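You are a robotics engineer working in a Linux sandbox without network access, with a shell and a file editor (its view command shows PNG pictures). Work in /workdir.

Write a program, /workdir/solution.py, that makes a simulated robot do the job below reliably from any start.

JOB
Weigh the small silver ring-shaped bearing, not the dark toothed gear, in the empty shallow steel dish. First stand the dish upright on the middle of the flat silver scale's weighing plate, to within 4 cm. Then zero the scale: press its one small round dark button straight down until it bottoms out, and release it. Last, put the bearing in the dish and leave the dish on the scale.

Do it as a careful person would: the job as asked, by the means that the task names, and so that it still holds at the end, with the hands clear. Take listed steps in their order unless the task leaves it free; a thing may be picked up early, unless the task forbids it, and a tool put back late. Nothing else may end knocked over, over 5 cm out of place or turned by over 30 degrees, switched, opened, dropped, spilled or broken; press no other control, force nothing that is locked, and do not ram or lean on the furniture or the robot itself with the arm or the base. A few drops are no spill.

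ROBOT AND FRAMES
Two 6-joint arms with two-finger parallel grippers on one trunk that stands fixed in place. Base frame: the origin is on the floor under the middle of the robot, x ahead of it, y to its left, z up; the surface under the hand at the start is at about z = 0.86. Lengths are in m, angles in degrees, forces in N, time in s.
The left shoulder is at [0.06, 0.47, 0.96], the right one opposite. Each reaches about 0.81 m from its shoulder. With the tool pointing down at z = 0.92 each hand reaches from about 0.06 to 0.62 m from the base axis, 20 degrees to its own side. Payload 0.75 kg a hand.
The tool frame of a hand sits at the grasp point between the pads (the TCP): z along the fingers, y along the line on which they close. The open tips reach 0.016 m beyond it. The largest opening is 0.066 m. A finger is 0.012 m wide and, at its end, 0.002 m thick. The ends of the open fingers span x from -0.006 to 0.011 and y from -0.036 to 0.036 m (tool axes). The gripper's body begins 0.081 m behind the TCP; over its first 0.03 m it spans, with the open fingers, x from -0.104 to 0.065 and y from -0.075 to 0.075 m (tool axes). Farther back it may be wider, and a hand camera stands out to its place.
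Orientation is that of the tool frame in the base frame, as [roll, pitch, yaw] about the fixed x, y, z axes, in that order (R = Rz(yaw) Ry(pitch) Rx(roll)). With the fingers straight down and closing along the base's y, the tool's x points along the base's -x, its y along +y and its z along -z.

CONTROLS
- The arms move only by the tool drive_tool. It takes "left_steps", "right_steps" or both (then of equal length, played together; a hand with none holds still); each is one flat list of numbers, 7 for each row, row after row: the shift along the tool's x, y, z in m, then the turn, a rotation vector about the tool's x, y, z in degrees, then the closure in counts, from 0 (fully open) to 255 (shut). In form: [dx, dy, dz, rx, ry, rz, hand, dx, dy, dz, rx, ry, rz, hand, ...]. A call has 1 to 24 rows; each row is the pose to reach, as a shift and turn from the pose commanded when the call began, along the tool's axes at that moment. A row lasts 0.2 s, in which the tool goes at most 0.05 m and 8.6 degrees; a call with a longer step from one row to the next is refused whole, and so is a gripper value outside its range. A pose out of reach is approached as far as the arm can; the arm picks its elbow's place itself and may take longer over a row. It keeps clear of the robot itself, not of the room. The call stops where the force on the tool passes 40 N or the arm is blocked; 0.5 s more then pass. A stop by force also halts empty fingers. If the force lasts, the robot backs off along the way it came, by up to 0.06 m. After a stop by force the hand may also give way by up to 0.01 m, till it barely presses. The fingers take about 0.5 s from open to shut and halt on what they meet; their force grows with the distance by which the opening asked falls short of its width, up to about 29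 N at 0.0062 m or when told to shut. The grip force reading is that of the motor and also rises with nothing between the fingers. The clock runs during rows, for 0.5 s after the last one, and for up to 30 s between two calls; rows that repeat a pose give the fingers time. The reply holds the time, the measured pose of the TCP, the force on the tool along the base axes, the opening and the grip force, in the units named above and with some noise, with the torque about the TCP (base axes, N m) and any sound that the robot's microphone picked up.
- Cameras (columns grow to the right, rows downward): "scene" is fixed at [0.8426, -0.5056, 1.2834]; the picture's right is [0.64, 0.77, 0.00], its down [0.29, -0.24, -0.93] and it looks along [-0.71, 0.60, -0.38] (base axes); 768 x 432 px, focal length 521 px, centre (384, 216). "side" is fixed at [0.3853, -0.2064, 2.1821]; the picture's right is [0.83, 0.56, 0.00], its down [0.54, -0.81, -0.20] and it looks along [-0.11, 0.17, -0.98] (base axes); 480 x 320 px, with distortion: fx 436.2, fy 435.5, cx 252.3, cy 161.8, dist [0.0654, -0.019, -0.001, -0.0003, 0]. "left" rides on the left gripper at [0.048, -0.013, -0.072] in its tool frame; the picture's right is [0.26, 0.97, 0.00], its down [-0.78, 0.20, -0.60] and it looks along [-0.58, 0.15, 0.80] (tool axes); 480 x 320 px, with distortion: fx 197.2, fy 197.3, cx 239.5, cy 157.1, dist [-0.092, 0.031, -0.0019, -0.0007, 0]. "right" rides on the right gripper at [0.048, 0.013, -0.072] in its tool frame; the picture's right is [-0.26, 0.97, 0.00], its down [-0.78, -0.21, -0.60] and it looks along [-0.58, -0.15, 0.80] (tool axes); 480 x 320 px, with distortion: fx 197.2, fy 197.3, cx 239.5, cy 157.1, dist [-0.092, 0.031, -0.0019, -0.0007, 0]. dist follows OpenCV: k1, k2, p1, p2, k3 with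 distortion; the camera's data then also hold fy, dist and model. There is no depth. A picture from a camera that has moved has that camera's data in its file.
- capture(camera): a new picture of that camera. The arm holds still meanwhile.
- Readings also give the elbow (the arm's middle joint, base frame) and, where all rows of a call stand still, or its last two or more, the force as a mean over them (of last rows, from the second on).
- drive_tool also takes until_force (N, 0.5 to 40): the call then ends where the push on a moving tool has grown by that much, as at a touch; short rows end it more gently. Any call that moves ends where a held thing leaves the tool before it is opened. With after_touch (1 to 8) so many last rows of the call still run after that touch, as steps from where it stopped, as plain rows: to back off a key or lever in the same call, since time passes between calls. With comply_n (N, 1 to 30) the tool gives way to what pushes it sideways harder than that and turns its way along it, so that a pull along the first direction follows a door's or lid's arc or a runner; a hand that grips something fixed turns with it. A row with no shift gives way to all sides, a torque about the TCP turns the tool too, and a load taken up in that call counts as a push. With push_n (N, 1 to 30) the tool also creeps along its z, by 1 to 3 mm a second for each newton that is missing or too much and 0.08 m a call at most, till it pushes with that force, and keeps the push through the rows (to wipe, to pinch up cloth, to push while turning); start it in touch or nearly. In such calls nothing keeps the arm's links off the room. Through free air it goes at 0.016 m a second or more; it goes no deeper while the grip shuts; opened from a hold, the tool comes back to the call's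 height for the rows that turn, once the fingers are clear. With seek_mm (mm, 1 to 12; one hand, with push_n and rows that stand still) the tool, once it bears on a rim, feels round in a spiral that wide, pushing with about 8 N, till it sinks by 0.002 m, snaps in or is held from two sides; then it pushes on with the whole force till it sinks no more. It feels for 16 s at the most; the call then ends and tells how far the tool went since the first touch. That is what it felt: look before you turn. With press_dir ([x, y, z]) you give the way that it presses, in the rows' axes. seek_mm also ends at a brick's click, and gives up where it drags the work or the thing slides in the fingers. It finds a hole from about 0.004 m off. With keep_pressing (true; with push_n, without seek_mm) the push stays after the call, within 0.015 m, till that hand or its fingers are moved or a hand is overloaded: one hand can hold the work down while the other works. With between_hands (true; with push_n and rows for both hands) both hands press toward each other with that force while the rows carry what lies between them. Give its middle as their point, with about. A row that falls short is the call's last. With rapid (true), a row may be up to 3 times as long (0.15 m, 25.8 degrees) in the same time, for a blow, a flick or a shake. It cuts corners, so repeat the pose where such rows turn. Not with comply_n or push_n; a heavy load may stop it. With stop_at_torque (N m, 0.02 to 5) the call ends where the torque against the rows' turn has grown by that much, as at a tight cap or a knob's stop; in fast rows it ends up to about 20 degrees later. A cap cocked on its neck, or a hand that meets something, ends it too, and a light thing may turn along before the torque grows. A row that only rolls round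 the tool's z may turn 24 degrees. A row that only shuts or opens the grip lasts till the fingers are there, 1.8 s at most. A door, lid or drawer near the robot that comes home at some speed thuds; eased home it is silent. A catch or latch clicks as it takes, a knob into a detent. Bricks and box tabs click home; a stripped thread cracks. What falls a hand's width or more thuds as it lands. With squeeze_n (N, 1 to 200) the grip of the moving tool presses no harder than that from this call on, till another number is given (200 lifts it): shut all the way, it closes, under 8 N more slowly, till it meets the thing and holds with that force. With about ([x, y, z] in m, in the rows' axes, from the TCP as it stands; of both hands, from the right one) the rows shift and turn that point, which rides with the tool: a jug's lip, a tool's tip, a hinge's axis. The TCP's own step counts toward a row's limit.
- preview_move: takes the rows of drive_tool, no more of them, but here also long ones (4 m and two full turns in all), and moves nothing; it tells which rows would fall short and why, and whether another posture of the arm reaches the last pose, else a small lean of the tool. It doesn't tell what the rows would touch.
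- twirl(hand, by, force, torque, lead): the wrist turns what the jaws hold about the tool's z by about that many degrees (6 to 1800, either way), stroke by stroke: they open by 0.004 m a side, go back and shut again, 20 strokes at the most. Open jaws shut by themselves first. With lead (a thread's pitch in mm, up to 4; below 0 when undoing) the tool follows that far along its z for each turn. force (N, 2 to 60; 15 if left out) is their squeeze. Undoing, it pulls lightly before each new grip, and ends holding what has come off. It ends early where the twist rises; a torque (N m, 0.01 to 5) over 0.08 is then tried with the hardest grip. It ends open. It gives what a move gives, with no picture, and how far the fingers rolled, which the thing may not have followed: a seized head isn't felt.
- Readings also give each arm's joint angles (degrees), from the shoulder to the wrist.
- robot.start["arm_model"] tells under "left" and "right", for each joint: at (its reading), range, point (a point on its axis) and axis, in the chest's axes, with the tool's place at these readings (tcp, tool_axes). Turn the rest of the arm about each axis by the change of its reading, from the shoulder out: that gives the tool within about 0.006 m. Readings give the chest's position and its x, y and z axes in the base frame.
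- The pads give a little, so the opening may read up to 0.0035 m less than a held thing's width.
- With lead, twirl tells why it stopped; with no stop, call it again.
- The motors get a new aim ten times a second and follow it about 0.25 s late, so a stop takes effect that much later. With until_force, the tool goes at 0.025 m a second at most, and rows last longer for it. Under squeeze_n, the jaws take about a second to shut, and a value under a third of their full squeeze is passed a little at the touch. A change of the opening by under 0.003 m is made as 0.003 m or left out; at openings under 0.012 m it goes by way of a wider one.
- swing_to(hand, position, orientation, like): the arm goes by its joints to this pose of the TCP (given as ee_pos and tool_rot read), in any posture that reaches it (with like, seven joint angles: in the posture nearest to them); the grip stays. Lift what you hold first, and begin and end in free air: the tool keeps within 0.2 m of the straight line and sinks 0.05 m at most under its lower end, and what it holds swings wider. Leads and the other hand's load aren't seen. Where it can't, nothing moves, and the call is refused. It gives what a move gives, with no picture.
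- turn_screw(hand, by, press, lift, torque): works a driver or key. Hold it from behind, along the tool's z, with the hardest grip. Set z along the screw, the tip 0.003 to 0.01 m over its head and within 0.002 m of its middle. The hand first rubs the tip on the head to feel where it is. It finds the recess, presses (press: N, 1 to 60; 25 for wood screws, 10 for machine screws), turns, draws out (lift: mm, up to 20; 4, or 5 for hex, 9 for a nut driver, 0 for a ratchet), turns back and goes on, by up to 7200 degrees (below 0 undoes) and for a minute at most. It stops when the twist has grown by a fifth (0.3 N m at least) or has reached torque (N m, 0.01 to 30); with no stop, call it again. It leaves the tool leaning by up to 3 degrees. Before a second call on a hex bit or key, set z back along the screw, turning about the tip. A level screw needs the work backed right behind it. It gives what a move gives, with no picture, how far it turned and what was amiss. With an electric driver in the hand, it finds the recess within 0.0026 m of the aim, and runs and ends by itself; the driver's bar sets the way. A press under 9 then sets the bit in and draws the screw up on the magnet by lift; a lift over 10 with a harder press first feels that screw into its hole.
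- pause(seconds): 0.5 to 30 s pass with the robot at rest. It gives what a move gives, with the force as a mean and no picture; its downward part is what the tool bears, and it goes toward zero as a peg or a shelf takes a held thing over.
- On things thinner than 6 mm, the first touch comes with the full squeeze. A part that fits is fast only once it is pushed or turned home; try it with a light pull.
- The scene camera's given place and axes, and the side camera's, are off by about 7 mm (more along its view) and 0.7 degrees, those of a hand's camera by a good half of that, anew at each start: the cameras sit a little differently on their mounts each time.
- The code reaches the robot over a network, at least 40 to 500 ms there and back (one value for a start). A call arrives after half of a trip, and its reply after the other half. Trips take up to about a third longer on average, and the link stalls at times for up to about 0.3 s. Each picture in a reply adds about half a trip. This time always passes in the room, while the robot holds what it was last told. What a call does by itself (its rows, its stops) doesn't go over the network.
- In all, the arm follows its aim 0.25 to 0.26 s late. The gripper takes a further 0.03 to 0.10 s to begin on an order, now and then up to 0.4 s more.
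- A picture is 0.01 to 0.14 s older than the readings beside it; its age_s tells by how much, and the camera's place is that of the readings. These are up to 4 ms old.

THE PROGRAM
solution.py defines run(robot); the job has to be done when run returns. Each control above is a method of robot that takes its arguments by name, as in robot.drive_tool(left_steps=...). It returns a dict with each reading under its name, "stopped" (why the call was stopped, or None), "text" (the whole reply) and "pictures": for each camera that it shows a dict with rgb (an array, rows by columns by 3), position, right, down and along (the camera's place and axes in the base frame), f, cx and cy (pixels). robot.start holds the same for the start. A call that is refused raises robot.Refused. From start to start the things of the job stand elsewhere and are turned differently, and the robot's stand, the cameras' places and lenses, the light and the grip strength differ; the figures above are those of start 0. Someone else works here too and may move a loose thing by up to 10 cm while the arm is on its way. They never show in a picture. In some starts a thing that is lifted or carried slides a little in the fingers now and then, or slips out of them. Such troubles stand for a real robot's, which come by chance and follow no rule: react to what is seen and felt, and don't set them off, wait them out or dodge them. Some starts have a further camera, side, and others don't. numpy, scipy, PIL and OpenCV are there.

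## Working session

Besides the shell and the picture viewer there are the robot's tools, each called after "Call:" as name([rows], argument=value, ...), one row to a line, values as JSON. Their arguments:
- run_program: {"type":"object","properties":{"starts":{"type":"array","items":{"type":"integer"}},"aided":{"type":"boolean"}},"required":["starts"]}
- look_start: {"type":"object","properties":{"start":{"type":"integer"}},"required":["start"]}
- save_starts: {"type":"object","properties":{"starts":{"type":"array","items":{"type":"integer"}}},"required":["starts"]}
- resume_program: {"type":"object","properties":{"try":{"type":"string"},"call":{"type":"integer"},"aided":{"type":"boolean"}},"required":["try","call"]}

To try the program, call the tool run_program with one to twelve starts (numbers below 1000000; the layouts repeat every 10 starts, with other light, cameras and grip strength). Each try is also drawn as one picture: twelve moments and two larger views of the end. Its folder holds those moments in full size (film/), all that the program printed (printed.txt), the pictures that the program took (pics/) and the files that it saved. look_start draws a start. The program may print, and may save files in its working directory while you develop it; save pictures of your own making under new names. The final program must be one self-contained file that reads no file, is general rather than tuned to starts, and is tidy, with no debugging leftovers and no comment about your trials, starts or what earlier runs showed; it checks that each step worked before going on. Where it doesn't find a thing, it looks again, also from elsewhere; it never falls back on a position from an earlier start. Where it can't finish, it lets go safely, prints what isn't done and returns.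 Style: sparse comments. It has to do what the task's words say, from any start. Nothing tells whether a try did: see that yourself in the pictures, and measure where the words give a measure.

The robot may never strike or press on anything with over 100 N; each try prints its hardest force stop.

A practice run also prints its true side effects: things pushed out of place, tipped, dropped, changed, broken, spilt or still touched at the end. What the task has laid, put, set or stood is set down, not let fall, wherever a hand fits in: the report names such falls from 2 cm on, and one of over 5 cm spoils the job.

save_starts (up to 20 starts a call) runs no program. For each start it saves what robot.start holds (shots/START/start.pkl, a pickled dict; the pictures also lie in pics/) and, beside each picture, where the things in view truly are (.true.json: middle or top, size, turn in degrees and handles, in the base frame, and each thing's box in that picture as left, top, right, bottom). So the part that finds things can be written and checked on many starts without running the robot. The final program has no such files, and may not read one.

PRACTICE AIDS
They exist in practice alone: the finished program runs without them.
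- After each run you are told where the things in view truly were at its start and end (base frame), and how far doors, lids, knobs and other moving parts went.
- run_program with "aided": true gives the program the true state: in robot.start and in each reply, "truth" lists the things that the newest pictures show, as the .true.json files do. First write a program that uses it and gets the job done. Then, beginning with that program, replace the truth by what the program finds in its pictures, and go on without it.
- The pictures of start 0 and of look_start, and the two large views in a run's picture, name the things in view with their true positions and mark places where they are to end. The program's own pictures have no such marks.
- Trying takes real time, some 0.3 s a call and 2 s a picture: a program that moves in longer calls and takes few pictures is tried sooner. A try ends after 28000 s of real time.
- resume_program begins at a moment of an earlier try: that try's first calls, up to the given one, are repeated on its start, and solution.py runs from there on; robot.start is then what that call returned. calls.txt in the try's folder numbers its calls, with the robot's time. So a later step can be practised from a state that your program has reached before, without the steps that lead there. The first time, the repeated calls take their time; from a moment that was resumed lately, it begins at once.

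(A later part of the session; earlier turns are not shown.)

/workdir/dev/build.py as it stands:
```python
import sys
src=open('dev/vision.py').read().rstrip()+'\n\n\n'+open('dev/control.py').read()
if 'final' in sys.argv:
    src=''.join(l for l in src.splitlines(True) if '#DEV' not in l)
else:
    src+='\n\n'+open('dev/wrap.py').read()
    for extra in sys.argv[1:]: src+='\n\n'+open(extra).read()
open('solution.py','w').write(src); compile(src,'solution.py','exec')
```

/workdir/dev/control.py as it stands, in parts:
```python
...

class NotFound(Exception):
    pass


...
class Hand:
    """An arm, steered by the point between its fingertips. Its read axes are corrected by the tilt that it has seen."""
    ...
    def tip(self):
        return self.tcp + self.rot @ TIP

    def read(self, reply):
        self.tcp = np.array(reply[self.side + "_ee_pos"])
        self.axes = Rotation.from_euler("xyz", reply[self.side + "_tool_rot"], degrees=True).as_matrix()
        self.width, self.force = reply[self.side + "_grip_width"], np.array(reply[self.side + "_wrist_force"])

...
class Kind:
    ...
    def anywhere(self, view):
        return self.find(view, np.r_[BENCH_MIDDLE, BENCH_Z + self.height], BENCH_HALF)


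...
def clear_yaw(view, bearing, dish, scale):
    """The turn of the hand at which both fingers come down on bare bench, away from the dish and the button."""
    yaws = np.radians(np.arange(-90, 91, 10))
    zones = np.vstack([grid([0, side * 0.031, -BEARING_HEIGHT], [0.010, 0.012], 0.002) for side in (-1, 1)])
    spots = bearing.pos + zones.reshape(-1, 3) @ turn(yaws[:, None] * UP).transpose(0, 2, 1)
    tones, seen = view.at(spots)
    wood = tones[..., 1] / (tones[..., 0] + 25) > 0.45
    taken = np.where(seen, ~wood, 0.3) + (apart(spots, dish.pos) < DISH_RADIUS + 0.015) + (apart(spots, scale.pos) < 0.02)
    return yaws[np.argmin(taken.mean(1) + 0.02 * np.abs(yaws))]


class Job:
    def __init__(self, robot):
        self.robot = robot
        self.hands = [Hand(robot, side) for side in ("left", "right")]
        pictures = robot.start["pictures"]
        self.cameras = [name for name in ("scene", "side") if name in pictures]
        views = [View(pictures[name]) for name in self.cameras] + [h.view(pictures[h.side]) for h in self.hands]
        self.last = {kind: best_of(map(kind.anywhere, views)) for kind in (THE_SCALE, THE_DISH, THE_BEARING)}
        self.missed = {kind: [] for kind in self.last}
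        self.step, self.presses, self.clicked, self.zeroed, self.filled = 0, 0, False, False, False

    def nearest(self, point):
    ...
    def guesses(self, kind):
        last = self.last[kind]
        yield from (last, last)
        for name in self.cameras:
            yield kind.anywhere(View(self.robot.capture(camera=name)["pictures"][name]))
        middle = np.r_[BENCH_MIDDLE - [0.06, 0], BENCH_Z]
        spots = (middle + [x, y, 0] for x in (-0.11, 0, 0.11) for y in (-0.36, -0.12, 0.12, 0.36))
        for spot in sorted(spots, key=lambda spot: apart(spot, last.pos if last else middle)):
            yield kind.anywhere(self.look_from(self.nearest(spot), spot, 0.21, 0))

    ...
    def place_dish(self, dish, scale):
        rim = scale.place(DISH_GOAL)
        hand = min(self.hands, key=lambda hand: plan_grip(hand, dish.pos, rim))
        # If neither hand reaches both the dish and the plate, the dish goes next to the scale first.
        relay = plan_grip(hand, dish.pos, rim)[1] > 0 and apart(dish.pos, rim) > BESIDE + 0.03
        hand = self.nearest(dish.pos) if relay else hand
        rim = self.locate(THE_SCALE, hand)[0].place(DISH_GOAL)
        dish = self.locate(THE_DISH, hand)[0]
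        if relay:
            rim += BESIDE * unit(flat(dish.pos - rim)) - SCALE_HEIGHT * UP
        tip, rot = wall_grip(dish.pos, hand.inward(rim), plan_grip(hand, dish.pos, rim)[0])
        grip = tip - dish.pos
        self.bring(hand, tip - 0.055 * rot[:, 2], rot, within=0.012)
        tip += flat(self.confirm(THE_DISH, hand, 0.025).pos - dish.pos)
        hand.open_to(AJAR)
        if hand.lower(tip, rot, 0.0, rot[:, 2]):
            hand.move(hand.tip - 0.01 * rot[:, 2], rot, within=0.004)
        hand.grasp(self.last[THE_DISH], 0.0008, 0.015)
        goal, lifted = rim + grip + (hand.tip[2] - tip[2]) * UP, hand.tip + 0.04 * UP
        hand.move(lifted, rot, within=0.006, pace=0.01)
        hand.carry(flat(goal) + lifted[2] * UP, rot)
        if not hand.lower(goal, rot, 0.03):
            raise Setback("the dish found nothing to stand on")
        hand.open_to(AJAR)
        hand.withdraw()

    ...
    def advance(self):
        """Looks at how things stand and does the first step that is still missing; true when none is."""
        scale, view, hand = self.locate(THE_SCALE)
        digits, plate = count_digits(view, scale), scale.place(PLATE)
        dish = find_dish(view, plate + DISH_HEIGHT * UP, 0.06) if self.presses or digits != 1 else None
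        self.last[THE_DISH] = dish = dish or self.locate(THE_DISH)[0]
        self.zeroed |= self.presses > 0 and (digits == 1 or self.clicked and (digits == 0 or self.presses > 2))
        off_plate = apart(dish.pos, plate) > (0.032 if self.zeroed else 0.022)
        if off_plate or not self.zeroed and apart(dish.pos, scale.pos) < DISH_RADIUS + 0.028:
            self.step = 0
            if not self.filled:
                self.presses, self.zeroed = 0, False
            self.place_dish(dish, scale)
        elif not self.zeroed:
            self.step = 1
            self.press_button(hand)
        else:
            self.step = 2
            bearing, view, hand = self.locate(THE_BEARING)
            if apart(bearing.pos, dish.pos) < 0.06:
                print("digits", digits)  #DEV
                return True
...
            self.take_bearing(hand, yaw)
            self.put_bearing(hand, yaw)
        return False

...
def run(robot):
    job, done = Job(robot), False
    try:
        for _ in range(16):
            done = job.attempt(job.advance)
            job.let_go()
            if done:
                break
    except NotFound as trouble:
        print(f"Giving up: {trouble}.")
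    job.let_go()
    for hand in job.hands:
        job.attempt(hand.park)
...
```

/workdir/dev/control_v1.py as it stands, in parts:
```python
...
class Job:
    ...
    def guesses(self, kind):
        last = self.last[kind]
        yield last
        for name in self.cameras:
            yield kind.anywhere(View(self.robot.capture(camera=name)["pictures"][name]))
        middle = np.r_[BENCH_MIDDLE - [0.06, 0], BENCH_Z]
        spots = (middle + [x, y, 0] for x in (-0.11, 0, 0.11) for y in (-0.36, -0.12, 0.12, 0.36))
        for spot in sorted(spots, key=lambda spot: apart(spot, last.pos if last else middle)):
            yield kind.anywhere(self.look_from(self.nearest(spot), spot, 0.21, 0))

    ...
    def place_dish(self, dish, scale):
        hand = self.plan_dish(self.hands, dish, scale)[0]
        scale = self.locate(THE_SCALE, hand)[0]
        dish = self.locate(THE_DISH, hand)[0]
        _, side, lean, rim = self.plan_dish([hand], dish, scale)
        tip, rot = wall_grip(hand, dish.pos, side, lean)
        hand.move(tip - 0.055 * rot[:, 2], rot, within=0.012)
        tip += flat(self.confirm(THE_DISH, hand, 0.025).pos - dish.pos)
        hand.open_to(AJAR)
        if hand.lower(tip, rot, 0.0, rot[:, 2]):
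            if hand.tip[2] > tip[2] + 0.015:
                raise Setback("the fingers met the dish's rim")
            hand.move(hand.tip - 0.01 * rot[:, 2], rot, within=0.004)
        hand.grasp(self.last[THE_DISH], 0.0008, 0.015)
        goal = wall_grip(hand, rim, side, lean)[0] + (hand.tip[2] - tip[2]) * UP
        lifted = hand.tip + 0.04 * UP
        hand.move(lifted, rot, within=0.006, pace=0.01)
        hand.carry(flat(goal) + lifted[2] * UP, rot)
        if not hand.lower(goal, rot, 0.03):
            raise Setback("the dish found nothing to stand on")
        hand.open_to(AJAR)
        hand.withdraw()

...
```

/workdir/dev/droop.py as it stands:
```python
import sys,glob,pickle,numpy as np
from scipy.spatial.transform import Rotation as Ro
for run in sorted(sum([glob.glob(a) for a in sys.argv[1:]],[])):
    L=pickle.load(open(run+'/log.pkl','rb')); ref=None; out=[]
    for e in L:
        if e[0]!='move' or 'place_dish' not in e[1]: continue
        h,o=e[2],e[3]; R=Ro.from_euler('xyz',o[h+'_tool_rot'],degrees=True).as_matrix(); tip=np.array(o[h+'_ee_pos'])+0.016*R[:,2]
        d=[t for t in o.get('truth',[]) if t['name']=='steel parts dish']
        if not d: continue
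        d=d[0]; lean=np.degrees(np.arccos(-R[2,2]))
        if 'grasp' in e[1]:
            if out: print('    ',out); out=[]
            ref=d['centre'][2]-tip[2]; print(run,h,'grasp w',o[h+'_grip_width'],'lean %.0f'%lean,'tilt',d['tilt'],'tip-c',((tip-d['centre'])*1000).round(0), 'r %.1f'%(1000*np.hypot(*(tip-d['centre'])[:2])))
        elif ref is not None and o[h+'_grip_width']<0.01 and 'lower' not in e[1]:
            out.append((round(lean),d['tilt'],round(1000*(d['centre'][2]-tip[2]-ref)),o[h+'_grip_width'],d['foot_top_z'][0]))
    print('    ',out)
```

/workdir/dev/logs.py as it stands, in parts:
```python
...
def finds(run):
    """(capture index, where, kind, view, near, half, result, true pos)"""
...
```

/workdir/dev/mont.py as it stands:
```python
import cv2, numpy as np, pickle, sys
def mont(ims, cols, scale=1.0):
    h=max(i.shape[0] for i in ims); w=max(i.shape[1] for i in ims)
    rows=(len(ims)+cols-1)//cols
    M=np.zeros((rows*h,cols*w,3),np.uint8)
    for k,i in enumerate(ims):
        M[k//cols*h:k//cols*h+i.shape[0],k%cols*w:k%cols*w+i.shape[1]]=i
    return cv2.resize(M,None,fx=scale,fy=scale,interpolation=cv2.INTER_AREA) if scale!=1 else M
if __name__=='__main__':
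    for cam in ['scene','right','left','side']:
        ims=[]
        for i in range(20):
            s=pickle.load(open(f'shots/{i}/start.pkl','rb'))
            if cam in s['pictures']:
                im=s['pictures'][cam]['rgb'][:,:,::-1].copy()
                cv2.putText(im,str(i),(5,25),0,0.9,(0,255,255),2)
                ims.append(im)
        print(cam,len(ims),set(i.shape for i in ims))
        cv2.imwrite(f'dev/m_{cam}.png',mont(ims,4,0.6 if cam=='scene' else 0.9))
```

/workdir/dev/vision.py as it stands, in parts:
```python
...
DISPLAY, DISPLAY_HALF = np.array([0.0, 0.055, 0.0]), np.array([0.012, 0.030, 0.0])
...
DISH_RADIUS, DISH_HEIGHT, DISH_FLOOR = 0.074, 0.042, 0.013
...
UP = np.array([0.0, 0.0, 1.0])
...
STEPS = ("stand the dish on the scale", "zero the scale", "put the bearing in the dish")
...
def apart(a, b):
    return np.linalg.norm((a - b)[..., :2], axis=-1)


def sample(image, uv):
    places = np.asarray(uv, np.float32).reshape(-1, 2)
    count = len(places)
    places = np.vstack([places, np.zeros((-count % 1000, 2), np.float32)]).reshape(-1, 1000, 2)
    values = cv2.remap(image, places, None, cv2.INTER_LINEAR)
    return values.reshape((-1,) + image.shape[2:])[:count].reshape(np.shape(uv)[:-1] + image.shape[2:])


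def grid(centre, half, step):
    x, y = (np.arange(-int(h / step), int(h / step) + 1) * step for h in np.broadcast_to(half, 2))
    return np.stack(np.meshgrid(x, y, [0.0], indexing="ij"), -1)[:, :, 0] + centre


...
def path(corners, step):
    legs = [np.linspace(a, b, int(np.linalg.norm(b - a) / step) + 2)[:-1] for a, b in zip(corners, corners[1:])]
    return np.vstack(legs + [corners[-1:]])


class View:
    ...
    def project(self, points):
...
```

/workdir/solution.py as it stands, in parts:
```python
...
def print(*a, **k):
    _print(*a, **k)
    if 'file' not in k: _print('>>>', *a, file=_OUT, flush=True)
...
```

```bash
cd /workdir; python dev/summ.py 'runs/011_*' | cut -c1-520; python dev/droop.py 'runs/011_*' | cut -c1-180; grep -B32 "nothing to stand" runs/011_start390/out.txt | cut -c1-140 | sed 's/  */ /g'
```

```text
011_start366 foot (0.857, 0.913) tilt (2, 5) bz (0.931, 0.937) rel [(0.875, 3), (0.892, 4)] F [12.5, 13.3, 14.6, 15.8] free 24 w [0.0024, 0.0024, 0.0282] (0.002, True)
       {'s': 0.87, 'd': 1.92, 'dc': 1.98, 'sc': 0.81, 'b': 0.74, 'bc': 0.88} none {'d': 1} []
011_start376 foot (0.85, 0.91) tilt (2, 16) bz (0.935, 0.942) rel [(0.875, 3), (0.891, 6)] F [13.8, 11.5, 17.2, 13.8] free 24 w [0.0024, 0.0037, 0.0282] (0.002, True)
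       {'s': 0.84, 'd': 1.36, 'dc': 1.7, 'sc': 0.79, 'b': 0.67, 'bc': 0.8} none {'d': 1} []
011_start386 foot (0.85, 0.9) tilt (3, 18) bz (0.935, 0.942) rel [(0.872, 5), (0.892, 5)] F [17.8, 13.5, 19.7, 12.3] free 24 w [0.0023, 0.0038, 0.0283] (0.002, True)
       {'s': 0.87, 'd': 1.35, 'dc': 1.59, 'sc': 0.83, 'b': 0.74, 'bc': 0.86} none {'d': 1} []
011_start390 foot (0.837, 0.928) tilt (0, 22) bz (0.938, 0.951) rel [(0.875, 3), (0.895, 0)] F [18.6, 12.6, 11.7, 17.4, 5.8] free 25 w [0.0037, 0.004, 0.0037, 0.028] (0.002, True)
       {'s': 0.94, 'd': 1.21, 'dc': 1.97, 'sc': 0.86, 'b': 0.69, 'bc': 0.87} none {'d': 12, 'dc': 4} [('dish', 'place_dish/move', [6, 0, 0]), ('dish', 'place_dish/confirm', [57, -2, 0]), ('dish', 'locate/move', [14, 0, 0]), ('dish', 'let_go/open_to', [1, 8, -4]), ('dish', 'let_go/move', [-6, -6, 1])]
runs/011_start366 left grasp w 0.0024 lean 21 tilt 4 tip-c [-34.  56.  -3.] r 65.7
     [(19, 1, -4, 0.0024, 0.88), (20, 3, -2, 0.0024, 0.896), (22, 4, -1, 0.0024, 0.909), (21, 3, -2, 0.0024, 0.896), (21, 2, -2, 0.0024, 0.9), (21, 5, -45, 0.0, 0.857)]
runs/011_start366 left grasp w 0.0024 lean 20 tilt 5 tip-c [-36.  56.  -1.] r 67.0
     [(18, 3, -7, 0.0024, 0.87), (20, 3, -3, 0.0024, 0.896), (22, 4, -1, 0.0024, 0.913), (20, 3, -4, 0.0024, 0.894)]
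runs/011_start376 left grasp w 0.0024 lean 20 tilt 3 tip-c [-33.  57.  -2.] r 66.3
     [(18, 2, -3, 0.0024, 0.878), (20, 3, -1, 0.0024, 0.896), (21, 3, 0, 0.0024, 0.908), (21, 3, -1, 0.0024, 0.899), (20, 2, -2, 0.0024, 0.897), (21, 16, -36, 0.0, 0.85)]
runs/011_start376 left grasp w 0.0037 lean 21 tilt 14 tip-c [-35.  62.  -6.] r 70.8
     [(18, 4, -15, 0.0024, 0.873), (20, 4, -14, 0.0024, 0.888), (22, 4, -11, 0.0024, 0.91), (20, 4, -13, 0.0024, 0.894)]
runs/011_start386 left grasp w 0.0023 lean 20 tilt 4 tip-c [-34.  57.  -2.] r 66.6
     [(18, 2, -4, 0.0023, 0.879), (20, 3, -3, 0.0023, 0.894), (21, 5, -6, 0.0023, 0.9), (20, 3, -8, 0.0023, 0.889), (20, 3, -9, 0.0023, 0.887), (20, 18, -32, 0.0, 0.85)]
runs/011_start386 left grasp w 0.0038 lean 20 tilt 16 tip-c [-41.  59.  -4.] r 71.9
     [(18, 6, -17, 0.0023, 0.869), (19, 6, -17, 0.0023, 0.881), (22, 12, -32, 0.0034, 0.875), (20, 10, -30, 0.0027, 0.869)]
runs/011_start390 left grasp w 0.0037 lean 20 tilt 0 tip-c [-31.  57.  -0.] r 65.1
     [(18, 3, -3, 0.0037, 0.867), (20, 1, -1, 0.0037, 0.897), (22, 2, 1, 0.0037, 0.912), (21, 1, 0, 0.0037, 0.901), (21, 1, -1, 0.0037, 0.897), (20, 1, -1, 0.0037, 0.897), (21, 22,
runs/011_start390 right grasp w 0.004 lean 20 tilt 2 tip-c [-38. -50.  -4.] r 62.9
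     [(19, 3, -1, 0.004, 0.897), (20, 1, 1, 0.004, 0.917), (21, 0, 2, 0.004, 0.928), (21, 0, 2, 0.004, 0.925)]
runs/011_start390 right grasp w 0.0037 lean 20 tilt 1 tip-c [-37. -51.  -7.] r 62.7
     [(19, 2, -2, 0.0037, 0.908), (20, 1, 0, 0.0037, 0.922), (21, 2, -3, 0.0025, 0.925), (21, 2, -3, 0.0025, 0.921)]
place_dish/lower/drive r t145.0 cmd [-0.3 2.9 7.9] p [ 0.3768 -0.0698 0.9075] f [ -9.3 -11.3 1.2] w 0.046 
place_dish/lower/drive r t146.2 cmd [0.1 1.3 8. ] p [ 0.3804 -0.0669 0.9029] f [ -8.1 -10.9 4.5] w 0.046 
place_dish/lower/drive r t147.4 cmd [ 0.7 -0.5 8. ] p [ 0.3834 -0.0633 0.9031] f [ -8.8 -13.6 11.5] w 0.046 
place_dish/lower/drive r t148.6 cmd [ 0.5 -3.8 8.1] p [ 0.3847 -0.0611 0.9032] f [-7.7 -9.8 18.6] w 0.046 
place_dish/lower/drive r t149.7 cmd [ 0.1 -0.2 -8. ] p [ 0.3847 -0.0612 0.9031] f [-1.5 -2.8 10.4] w 0.0457 
place_dish/move/drive r t150.9 cmd [ 0.2 0.2 -10. ] p [ 0.3799 -0.0677 0.9028] f [-5.4 -9.4 0.1] w 0.0457 
place_dish/move/drive r t152.1 cmd [ 1.1 7.7 -7.8] p [ 0.3801 -0.066 0.9053] f [-4.1 -4.8 0.1] w 0.046 
place_dish/move/drive r t153.3 cmd [ 0. 5.7 -5.7] p [ 0.3812 -0.0626 0.9089] f [-0.9 0.1 -1.4] w 0.046 
place_dish/move/drive r t154.4 cmd [-1.5 1.5 -3.4] p [ 0.3838 -0.0623 0.9096] f [7.3 8.6 0.1] w 0.046 
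place_dish/grasp/open_to/drive r t156.4 cmd [0. 0. 0.] p [ 0.3835 -0.0625 0.9095] f [ 3.1 5.3 -0.4] w 0.004 
place_dish/move/drive r t158.2 cmd [ 0.5 14.6 -37.2] p [ 0.3812 -0.0642 0.9343] f [ 0.3 0.7 -11.8] w 0.004 
place_dish/move/drive r t159.6 cmd [ -0.3 8.2 -13.1] p [ 0.3839 -0.0634 0.9498] f [ 4.7 6. -8.7] w 0.004 
place_dish/carry/move/drive r t161.2 cmd [-19.7 -43.6 -19. ] p [ 0.3678 -0.1093 0.9575] f [11.9 15.2 -2.1] w 0.004 
place_dish/carry/move/drive r t162.7 cmd [-20.4 -49.1 -13.1] p [ 0.3492 -0.1601 0.9541] f [11.3 12.8 -3.4] w 0.004 
place_dish/lower/drive r t163.9 cmd [ 0.3 -3.5 7.2] p [ 0.3484 -0.1607 0.9503] f [ 8.2 8.9 -1.2] w 0.004 
place_dish/lower/drive r t165.1 cmd [ 0.1 -2.8 7.5] p [ 0.3491 -0.1607 0.9491] f [2. 1.1 1.3] w 0.004 
place_dish/lower/drive r t166.3 cmd [ 0.5 -3.2 7.4] p [ 0.3487 -0.1605 0.9448] f [ 0.5 -0.6 4.5] w 0.004 
place_dish/lower/drive r t167.4 cmd [ 0.3 -1.9 4.7] p [ 0.3484 -0.16 0.9399] f [0.8 0.4 3.5] w 0.004 
place_dish/lower/drive r t168.6 cmd [-0.1 -0.9 2.3] p [ 0.3477 -0.1598 0.9373] f [-0.5 -2.3 2.6] w 0.004 
place_dish/lower/drive r t169.8 cmd [-0.5 -0.7 2.4] p [ 0.3478 -0.1599 0.9355] f [1.7 1.8 4.6] w 0.004 
place_dish/lower/drive r t170.9 cmd [-0.4 -0.6 2.4] p [ 0.3483 -0.1591 0.9322] f [0.4 0.4 4.3] w 0.004 
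place_dish/lower/drive r t172.1 cmd [-0.5 -1.2 2.2] p [ 0.3491 -0.1603 0.9291] f [1.5 1.7 3.8] w 0.004 
place_dish/lower/drive r t173.3 cmd [ 0.5 -1. 2.3] p [ 0.3488 -0.1595 0.9269] f [ 1.9 -0.7 4.3] w 0.004 
place_dish/lower/drive r t174.5 cmd [-0. -1.2 2.2] p [ 0.3482 -0.1593 0.9244] f [-0.2 0.1 2.6] w 0.004 
place_dish/lower/drive r t175.7 cmd [-0.5 -1. 2.3] p [ 0.3477 -0.1597 0.9211] f [-1.2 0.3 3.1] w 0.004 
place_dish/lower/drive r t176.9 cmd [-0.5 -0.6 2.4] p [ 0.3482 -0.1591 0.9193] f [-0.5 1.7 4.2] w 0.004 
place_dish/lower/drive r t178.1 cmd [-0.6 -1.1 2.2] p [ 0.3483 -0.1605 0.9169] f [0.3 1.9 4.3] w 0.004 
place_dish/lower/drive r t179.2 cmd [ 0.1 -0.5 2.5] p [ 0.3487 -0.1604 0.9142] f [-3. -0.1 1.9] w 0.004 
place_dish/lower/drive r t180.4 cmd [ 0.3 -0.7 2.4] p [ 0.3496 -0.1603 0.9127] f [ 1.1 -0.2 3.9] w 0.004 
place_dish/lower/drive r t181.6 cmd [ 0.7 -1.2 2.2] p [ 0.3489 -0.16 0.9097] f [1.7 0.1 3.6] w 0.004 
place_dish/lower/drive r t182.8 cmd [ 0.2 -1. 2.3] p [ 0.3487 -0.1601 0.9078] f [0.2 0.7 4.6] w 0.004 
place_dish/lower/drive r t184.0 cmd [ 0.2 -0.9 2.3] p [ 0.3487 -0.1595 0.9066] f [-0.1 1.2 7.9] w 0.004 
>>> Setback: the dish found nothing to stand on.
```

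```bash
cd /workdir; python - <<'E'
c=open('dev/control.py').read()
def rep(a,b):
    global c
    assert c.count(a)==1,(c.count(a),a)
    c=c.replace(a,b)
rep("        yield from (last, last)\n","        yield last\n")
rep("        grip = tip - dish.pos\n","        goal = tip + rim - dish.pos\n")
rep("        goal, lifted = rim + grip + (hand.tip[2] - tip[2]) * UP, hand.tip + 0.04 * UP\n","        lifted = hand.tip + 0.04 * UP\n")
rep('''    taken = np.where(seen, ~wood, 0.3) + (apart(spots, dish.pos) < DISH_RADIUS + 0.015) + (apart(spots, scale.pos) < 0.02)
''','''    taken = np.where(seen, ~wood, 0.3) + (apart(spots, scale.pos) < 0.02)
    taken += apart(spots, dish.pos) < DISH_RADIUS + 0.015
''')
rep('''        self.hands = [Hand(robot, side) for side in ("left", "right")]
''','''        self.hands = [Hand(robot, side) for side in ("left", "right")]
''')
rep('''        self.step, self.presses, self.clicked, self.zeroed, self.filled = 0, 0, False, False, False
''','''        self.step = self.presses = 0
        self.clicked = self.zeroed = self.filled = False
''')
rep('''class NotFound(Exception):
    pass
''','''class NotFound(Exception):
    """A thing could not be seen from anywhere."""
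''')
rep('''                print("digits", digits)  #DEV
''','')
rep('''            self.filled, yaw = False, clear_yaw(view, bearing, dish, scale)
''','''            self.filled = False
            yaw = clear_yaw(view, bearing, dish, scale)
''')
rep('''    print("Done: the bearing lies in the dish on the zeroed scale." if done else f"Not done: {', '.join(STEPS[job.step:])}.")
''','''    if done:
        print("Done: the bearing lies in the dish on the zeroed scale.")
    else:
        print(f"Not done: {', '.join(STEPS[job.step:])}.")
''')
open('dev/control.py','w').write(c)
v=open('dev/vision.py').read()
v='"""Stands the dish on the scale, zeroes the scale and lays the bearing in the dish."""\n'+v
open('dev/vision.py','w').write(v)
E
python dev/build.py final; awk 'length>120{print FILENAME": "FNR": "length}' solution.py; python -m pyflakes solution.py 2>&1 | head; wc -l solution.py
cat > dev/disp.py <<'E'
import sys,glob; sys.path.insert(0,'dev')
from logs import *
rows=[]
for run in sorted(glob.glob(sys.argv[1])):
    ims=[]
    for n,w,kind,v,near,half,r,t in finds(run):
        if kind=='scale' and r and w=='locate/look_from/look':
            uv=v.project(r['pos']+grid(DISPLAY,[0.014,0.033],0.0005)@r['rot'].T)[::-1,::-1]
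            ims.append(sample(np.ascontiguousarray(v.rgb[:,:,::-1]),uv))
    rows.append(np.vstack(ims[-3:]))
cv2.imwrite('dev/v.png',np.hstack(rows))
E
python dev/disp.py 'runs/007_*'
```

```text
python3.13: No module named pyflakes
788 solution.py
```

View /workdir/dev/v.png

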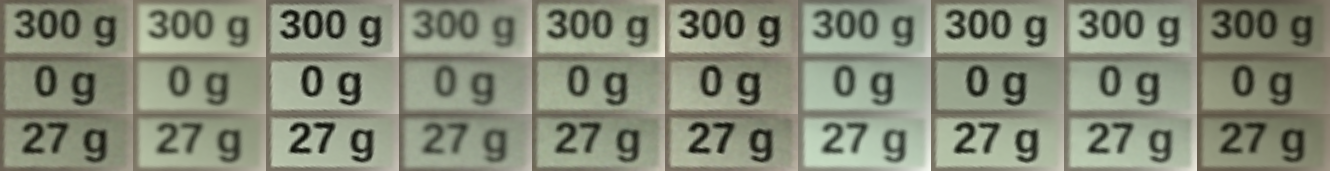

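```bash
cd /workdir; sed -n 1,36p solution.py; echo ...; sed -n '/^class Job/,$p' solution.py | sed -n '1,12p;/def press_button/,$p'; grep -n "#" solution.py; python - <<'E'
import ast,re
src=open('solution.py').read(); t=ast.parse(src)
names={n.name for n in ast.walk(t) if isinstance(n,(ast.FunctionDef,ast.ClassDef))}|{n.id for n in ast.walk(t) if isinstance(n,ast.Name) and isinstance(n.ctx,ast.Store)}
print([n for n in names if len(re.findall(r'\b'+n+r'\b',src))<2])
E
```

```text
"""Stands the dish on the scale, zeroes the scale and lays the bearing in the dish."""
import itertools
from dataclasses import dataclass
from operator import attrgetter
from typing import Callable

import cv2
import numpy as np
from scipy.spatial.transform import Rotation

BENCH_Z = 0.86
BENCH_MIDDLE, BENCH_HALF = np.array([0.42, 0.0]), np.array([0.26, 0.56])

# The scale's frame: origin on its top face under the button, x toward the plate, y toward the display.
SCALE_HEIGHT = 0.018
SCALE_BOX = np.array([[-0.024, -0.030], [0.196, 0.140]])
SCALE_CORNER = 0.019
PLATE = np.array([0.104, 0.055, 0.0])
DISPLAY, DISPLAY_HALF = np.array([0.0, 0.055, 0.0]), np.array([0.012, 0.030, 0.0])
DIGIT_WIDTH = 0.0099
BUTTON_RADIUS, BUTTON_HEIGHT = 0.009, 0.003

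DISH_RADIUS, DISH_HEIGHT, DISH_FLOOR = 0.074, 0.042, 0.013
DISH_GOAL, BESIDE = PLATE + [0.004, 0.002, DISH_HEIGHT], 0.21
GRIP_RADIUS, GRIP_DEPTH, WALL_FLARE = 0.0635, 0.021, np.radians(21)
BEARING_HEIGHT, BEARING_WIDTH, SEAL = 0.009, 0.028, (0.0090, 0.0118)

OPEN, AJAR = 0.066, 0.046
TIP = np.array([0.0033, 0.0, 0.016])
WRIST_TO_TIP, REACH = 0.216, 0.56
TRAVEL_Z = BENCH_Z + 0.11
UP = np.array([0.0, 0.0, 1.0])
LIGHT, WARM, GREEN = np.eye(3)
STEPS = ("stand the dish on the scale", "zero the scale", "put the bearing in the dish")


...
class Job:
    def __init__(self, robot):
        self.robot = robot
        self.hands = [Hand(robot, side) for side in ("left", "right")]
        pictures = robot.start["pictures"]
        self.cameras = [name for name in ("scene", "side") if name in pictures]
        views = [View(pictures[name]) for name in self.cameras] + [h.view(pictures[h.side]) for h in self.hands]
        self.last = {kind: best_of(map(kind.anywhere, views)) for kind in (THE_SCALE, THE_DISH, THE_BEARING)}
        self.missed = {kind: [] for kind in self.last}
        self.step = self.presses = 0
        self.clicked = self.zeroed = self.filled = False

    def press_button(self, hand):
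        scale = self.last[THE_SCALE]
        yaw = yaw_for(scale)
        for distance in (0.08, 0.034):
            hand.move(*hand.over(scale.place(BUTTON_HEIGHT * UP), distance, yaw), within=0.012)
            scale = self.confirm(THE_SCALE, hand, 0.02)
        hand.open_to(0.0)
        tip, rot = hand.over(scale.place((BUTTON_HEIGHT + 0.010) * UP), 0, yaw)
        if hand.lower(tip, rot, 0.0):
            raise Setback("the fingers met something above the button")
        reply = hand.drive(rest=15, push_n=min(8 + 5 * self.presses, 18), press_dir=(-UP @ hand.command).tolist())
        self.presses, self.clicked = self.presses + 1, "click" in reply["text"]
        hand.withdraw()

    def take_bearing(self, hand, yaw):
        bearing = self.last[THE_BEARING]
        for distance in (0.06, 0.025):
            hand.move(*hand.over(bearing.pos, distance, yaw), within=0.012)
            bearing = self.confirm(THE_BEARING, hand, 0.02)
        hand.open_to(AJAR)
        tip, rot = hand.over(bearing.pos - BEARING_HEIGHT * UP, 0, yaw)
        for _ in range(3):
            if not hand.lower(tip, rot, 0.012) or hand.tip[2] > tip[2] + 0.008:
                break
            bearing = self.confirm(THE_BEARING, hand, 0.012)
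            tip = bearing.pos - BEARING_HEIGHT * UP
            if np.all(np.abs((tip - hand.tip) @ hand.rot[:, :2]) < [0.003, 0.006]):
                return hand.grasp(bearing, BEARING_WIDTH - 0.005, BEARING_WIDTH + 0.004)
            hand.move(tip + 0.022 * UP, rot, within=0.005)
        raise Setback("the fingers did not come down round the bearing")

    def put_bearing(self, hand, yaw):
        top = self.last[THE_SCALE].pos[2]
        above, rot = hand.over(flat(self.last[THE_DISH].pos) + (top + DISH_HEIGHT + 0.022) * UP, 0, yaw)
        hand.move(flat(hand.tip) + above[2] * UP, hand.rot, within=0.008, pace=0.015)
        hand.carry(above, rot)
        floor = flat(self.confirm(THE_DISH, hand, 0.025).pos) + (top + DISH_FLOOR) * UP
        if not hand.lower(floor, rot, 0.02) or hand.tip[2] > floor[2] + 0.02:
            raise Setback("the bearing did not meet the dish's floor")
        self.filled = True
        hand.open_to(AJAR)
        hand.withdraw()

    def advance(self):
        """Looks at how things stand and does the first step that is still missing; true when none is."""
        scale, view, hand = self.locate(THE_SCALE)
        digits, plate = count_digits(view, scale), scale.place(PLATE)
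        dish = find_dish(view, plate + DISH_HEIGHT * UP, 0.06) if self.presses or digits != 1 else None
        self.last[THE_DISH] = dish = dish or self.locate(THE_DISH)[0]
        self.zeroed |= self.presses > 0 and (digits == 1 or self.clicked and (digits == 0 or self.presses > 2))
        off_plate = apart(dish.pos, plate) > (0.032 if self.zeroed else 0.022)
        if off_plate or not self.zeroed and apart(dish.pos, scale.pos) < DISH_RADIUS + 0.028:
            self.step = 0
            if not self.filled:
                self.presses, self.zeroed = 0, False
            self.place_dish(dish, scale)
        elif not self.zeroed:
            self.step = 1
            self.press_button(hand)
        else:
            self.step = 2
            bearing, view, hand = self.locate(THE_BEARING)
            if apart(bearing.pos, dish.pos) < 0.06:
                return True
            self.filled = False
            yaw = clear_yaw(view, bearing, dish, scale)
            self.take_bearing(hand, yaw)
            self.put_bearing(hand, yaw)
        return False

    def attempt(self, action):
        try:
            return action()
        except (Setback, self.robot.Refused) as trouble:
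            print(f"Setback: {trouble}.")
            return False

    def let_go(self):
        for hand in self.hands:
            for _ in range(3):
                if self.attempt(hand.let_go) is None:
                    break


def run(robot):
    job, done = Job(robot), False
    try:
        for _ in range(16):
            done = job.attempt(job.advance)
            job.let_go()
            if done:
                break
    except NotFound as trouble:
        print(f"Giving up: {trouble}.")
    job.let_go()
    for hand in job.hands:
        job.attempt(hand.park)
    if done:
        print("Done: the bearing lies in the dish on the zeroed scale.")
    else:
        print(f"Not done: {', '.join(STEPS[job.step:])}.")
14:# The scale's frame: origin on its top face under the button, x toward the plate, y toward the display.
464:            # Near full stretch the joints' friction alone can read as a large force.
665:        # If neither hand reaches both the dish and the plate, the dish goes next to the scale first.
['run']
```

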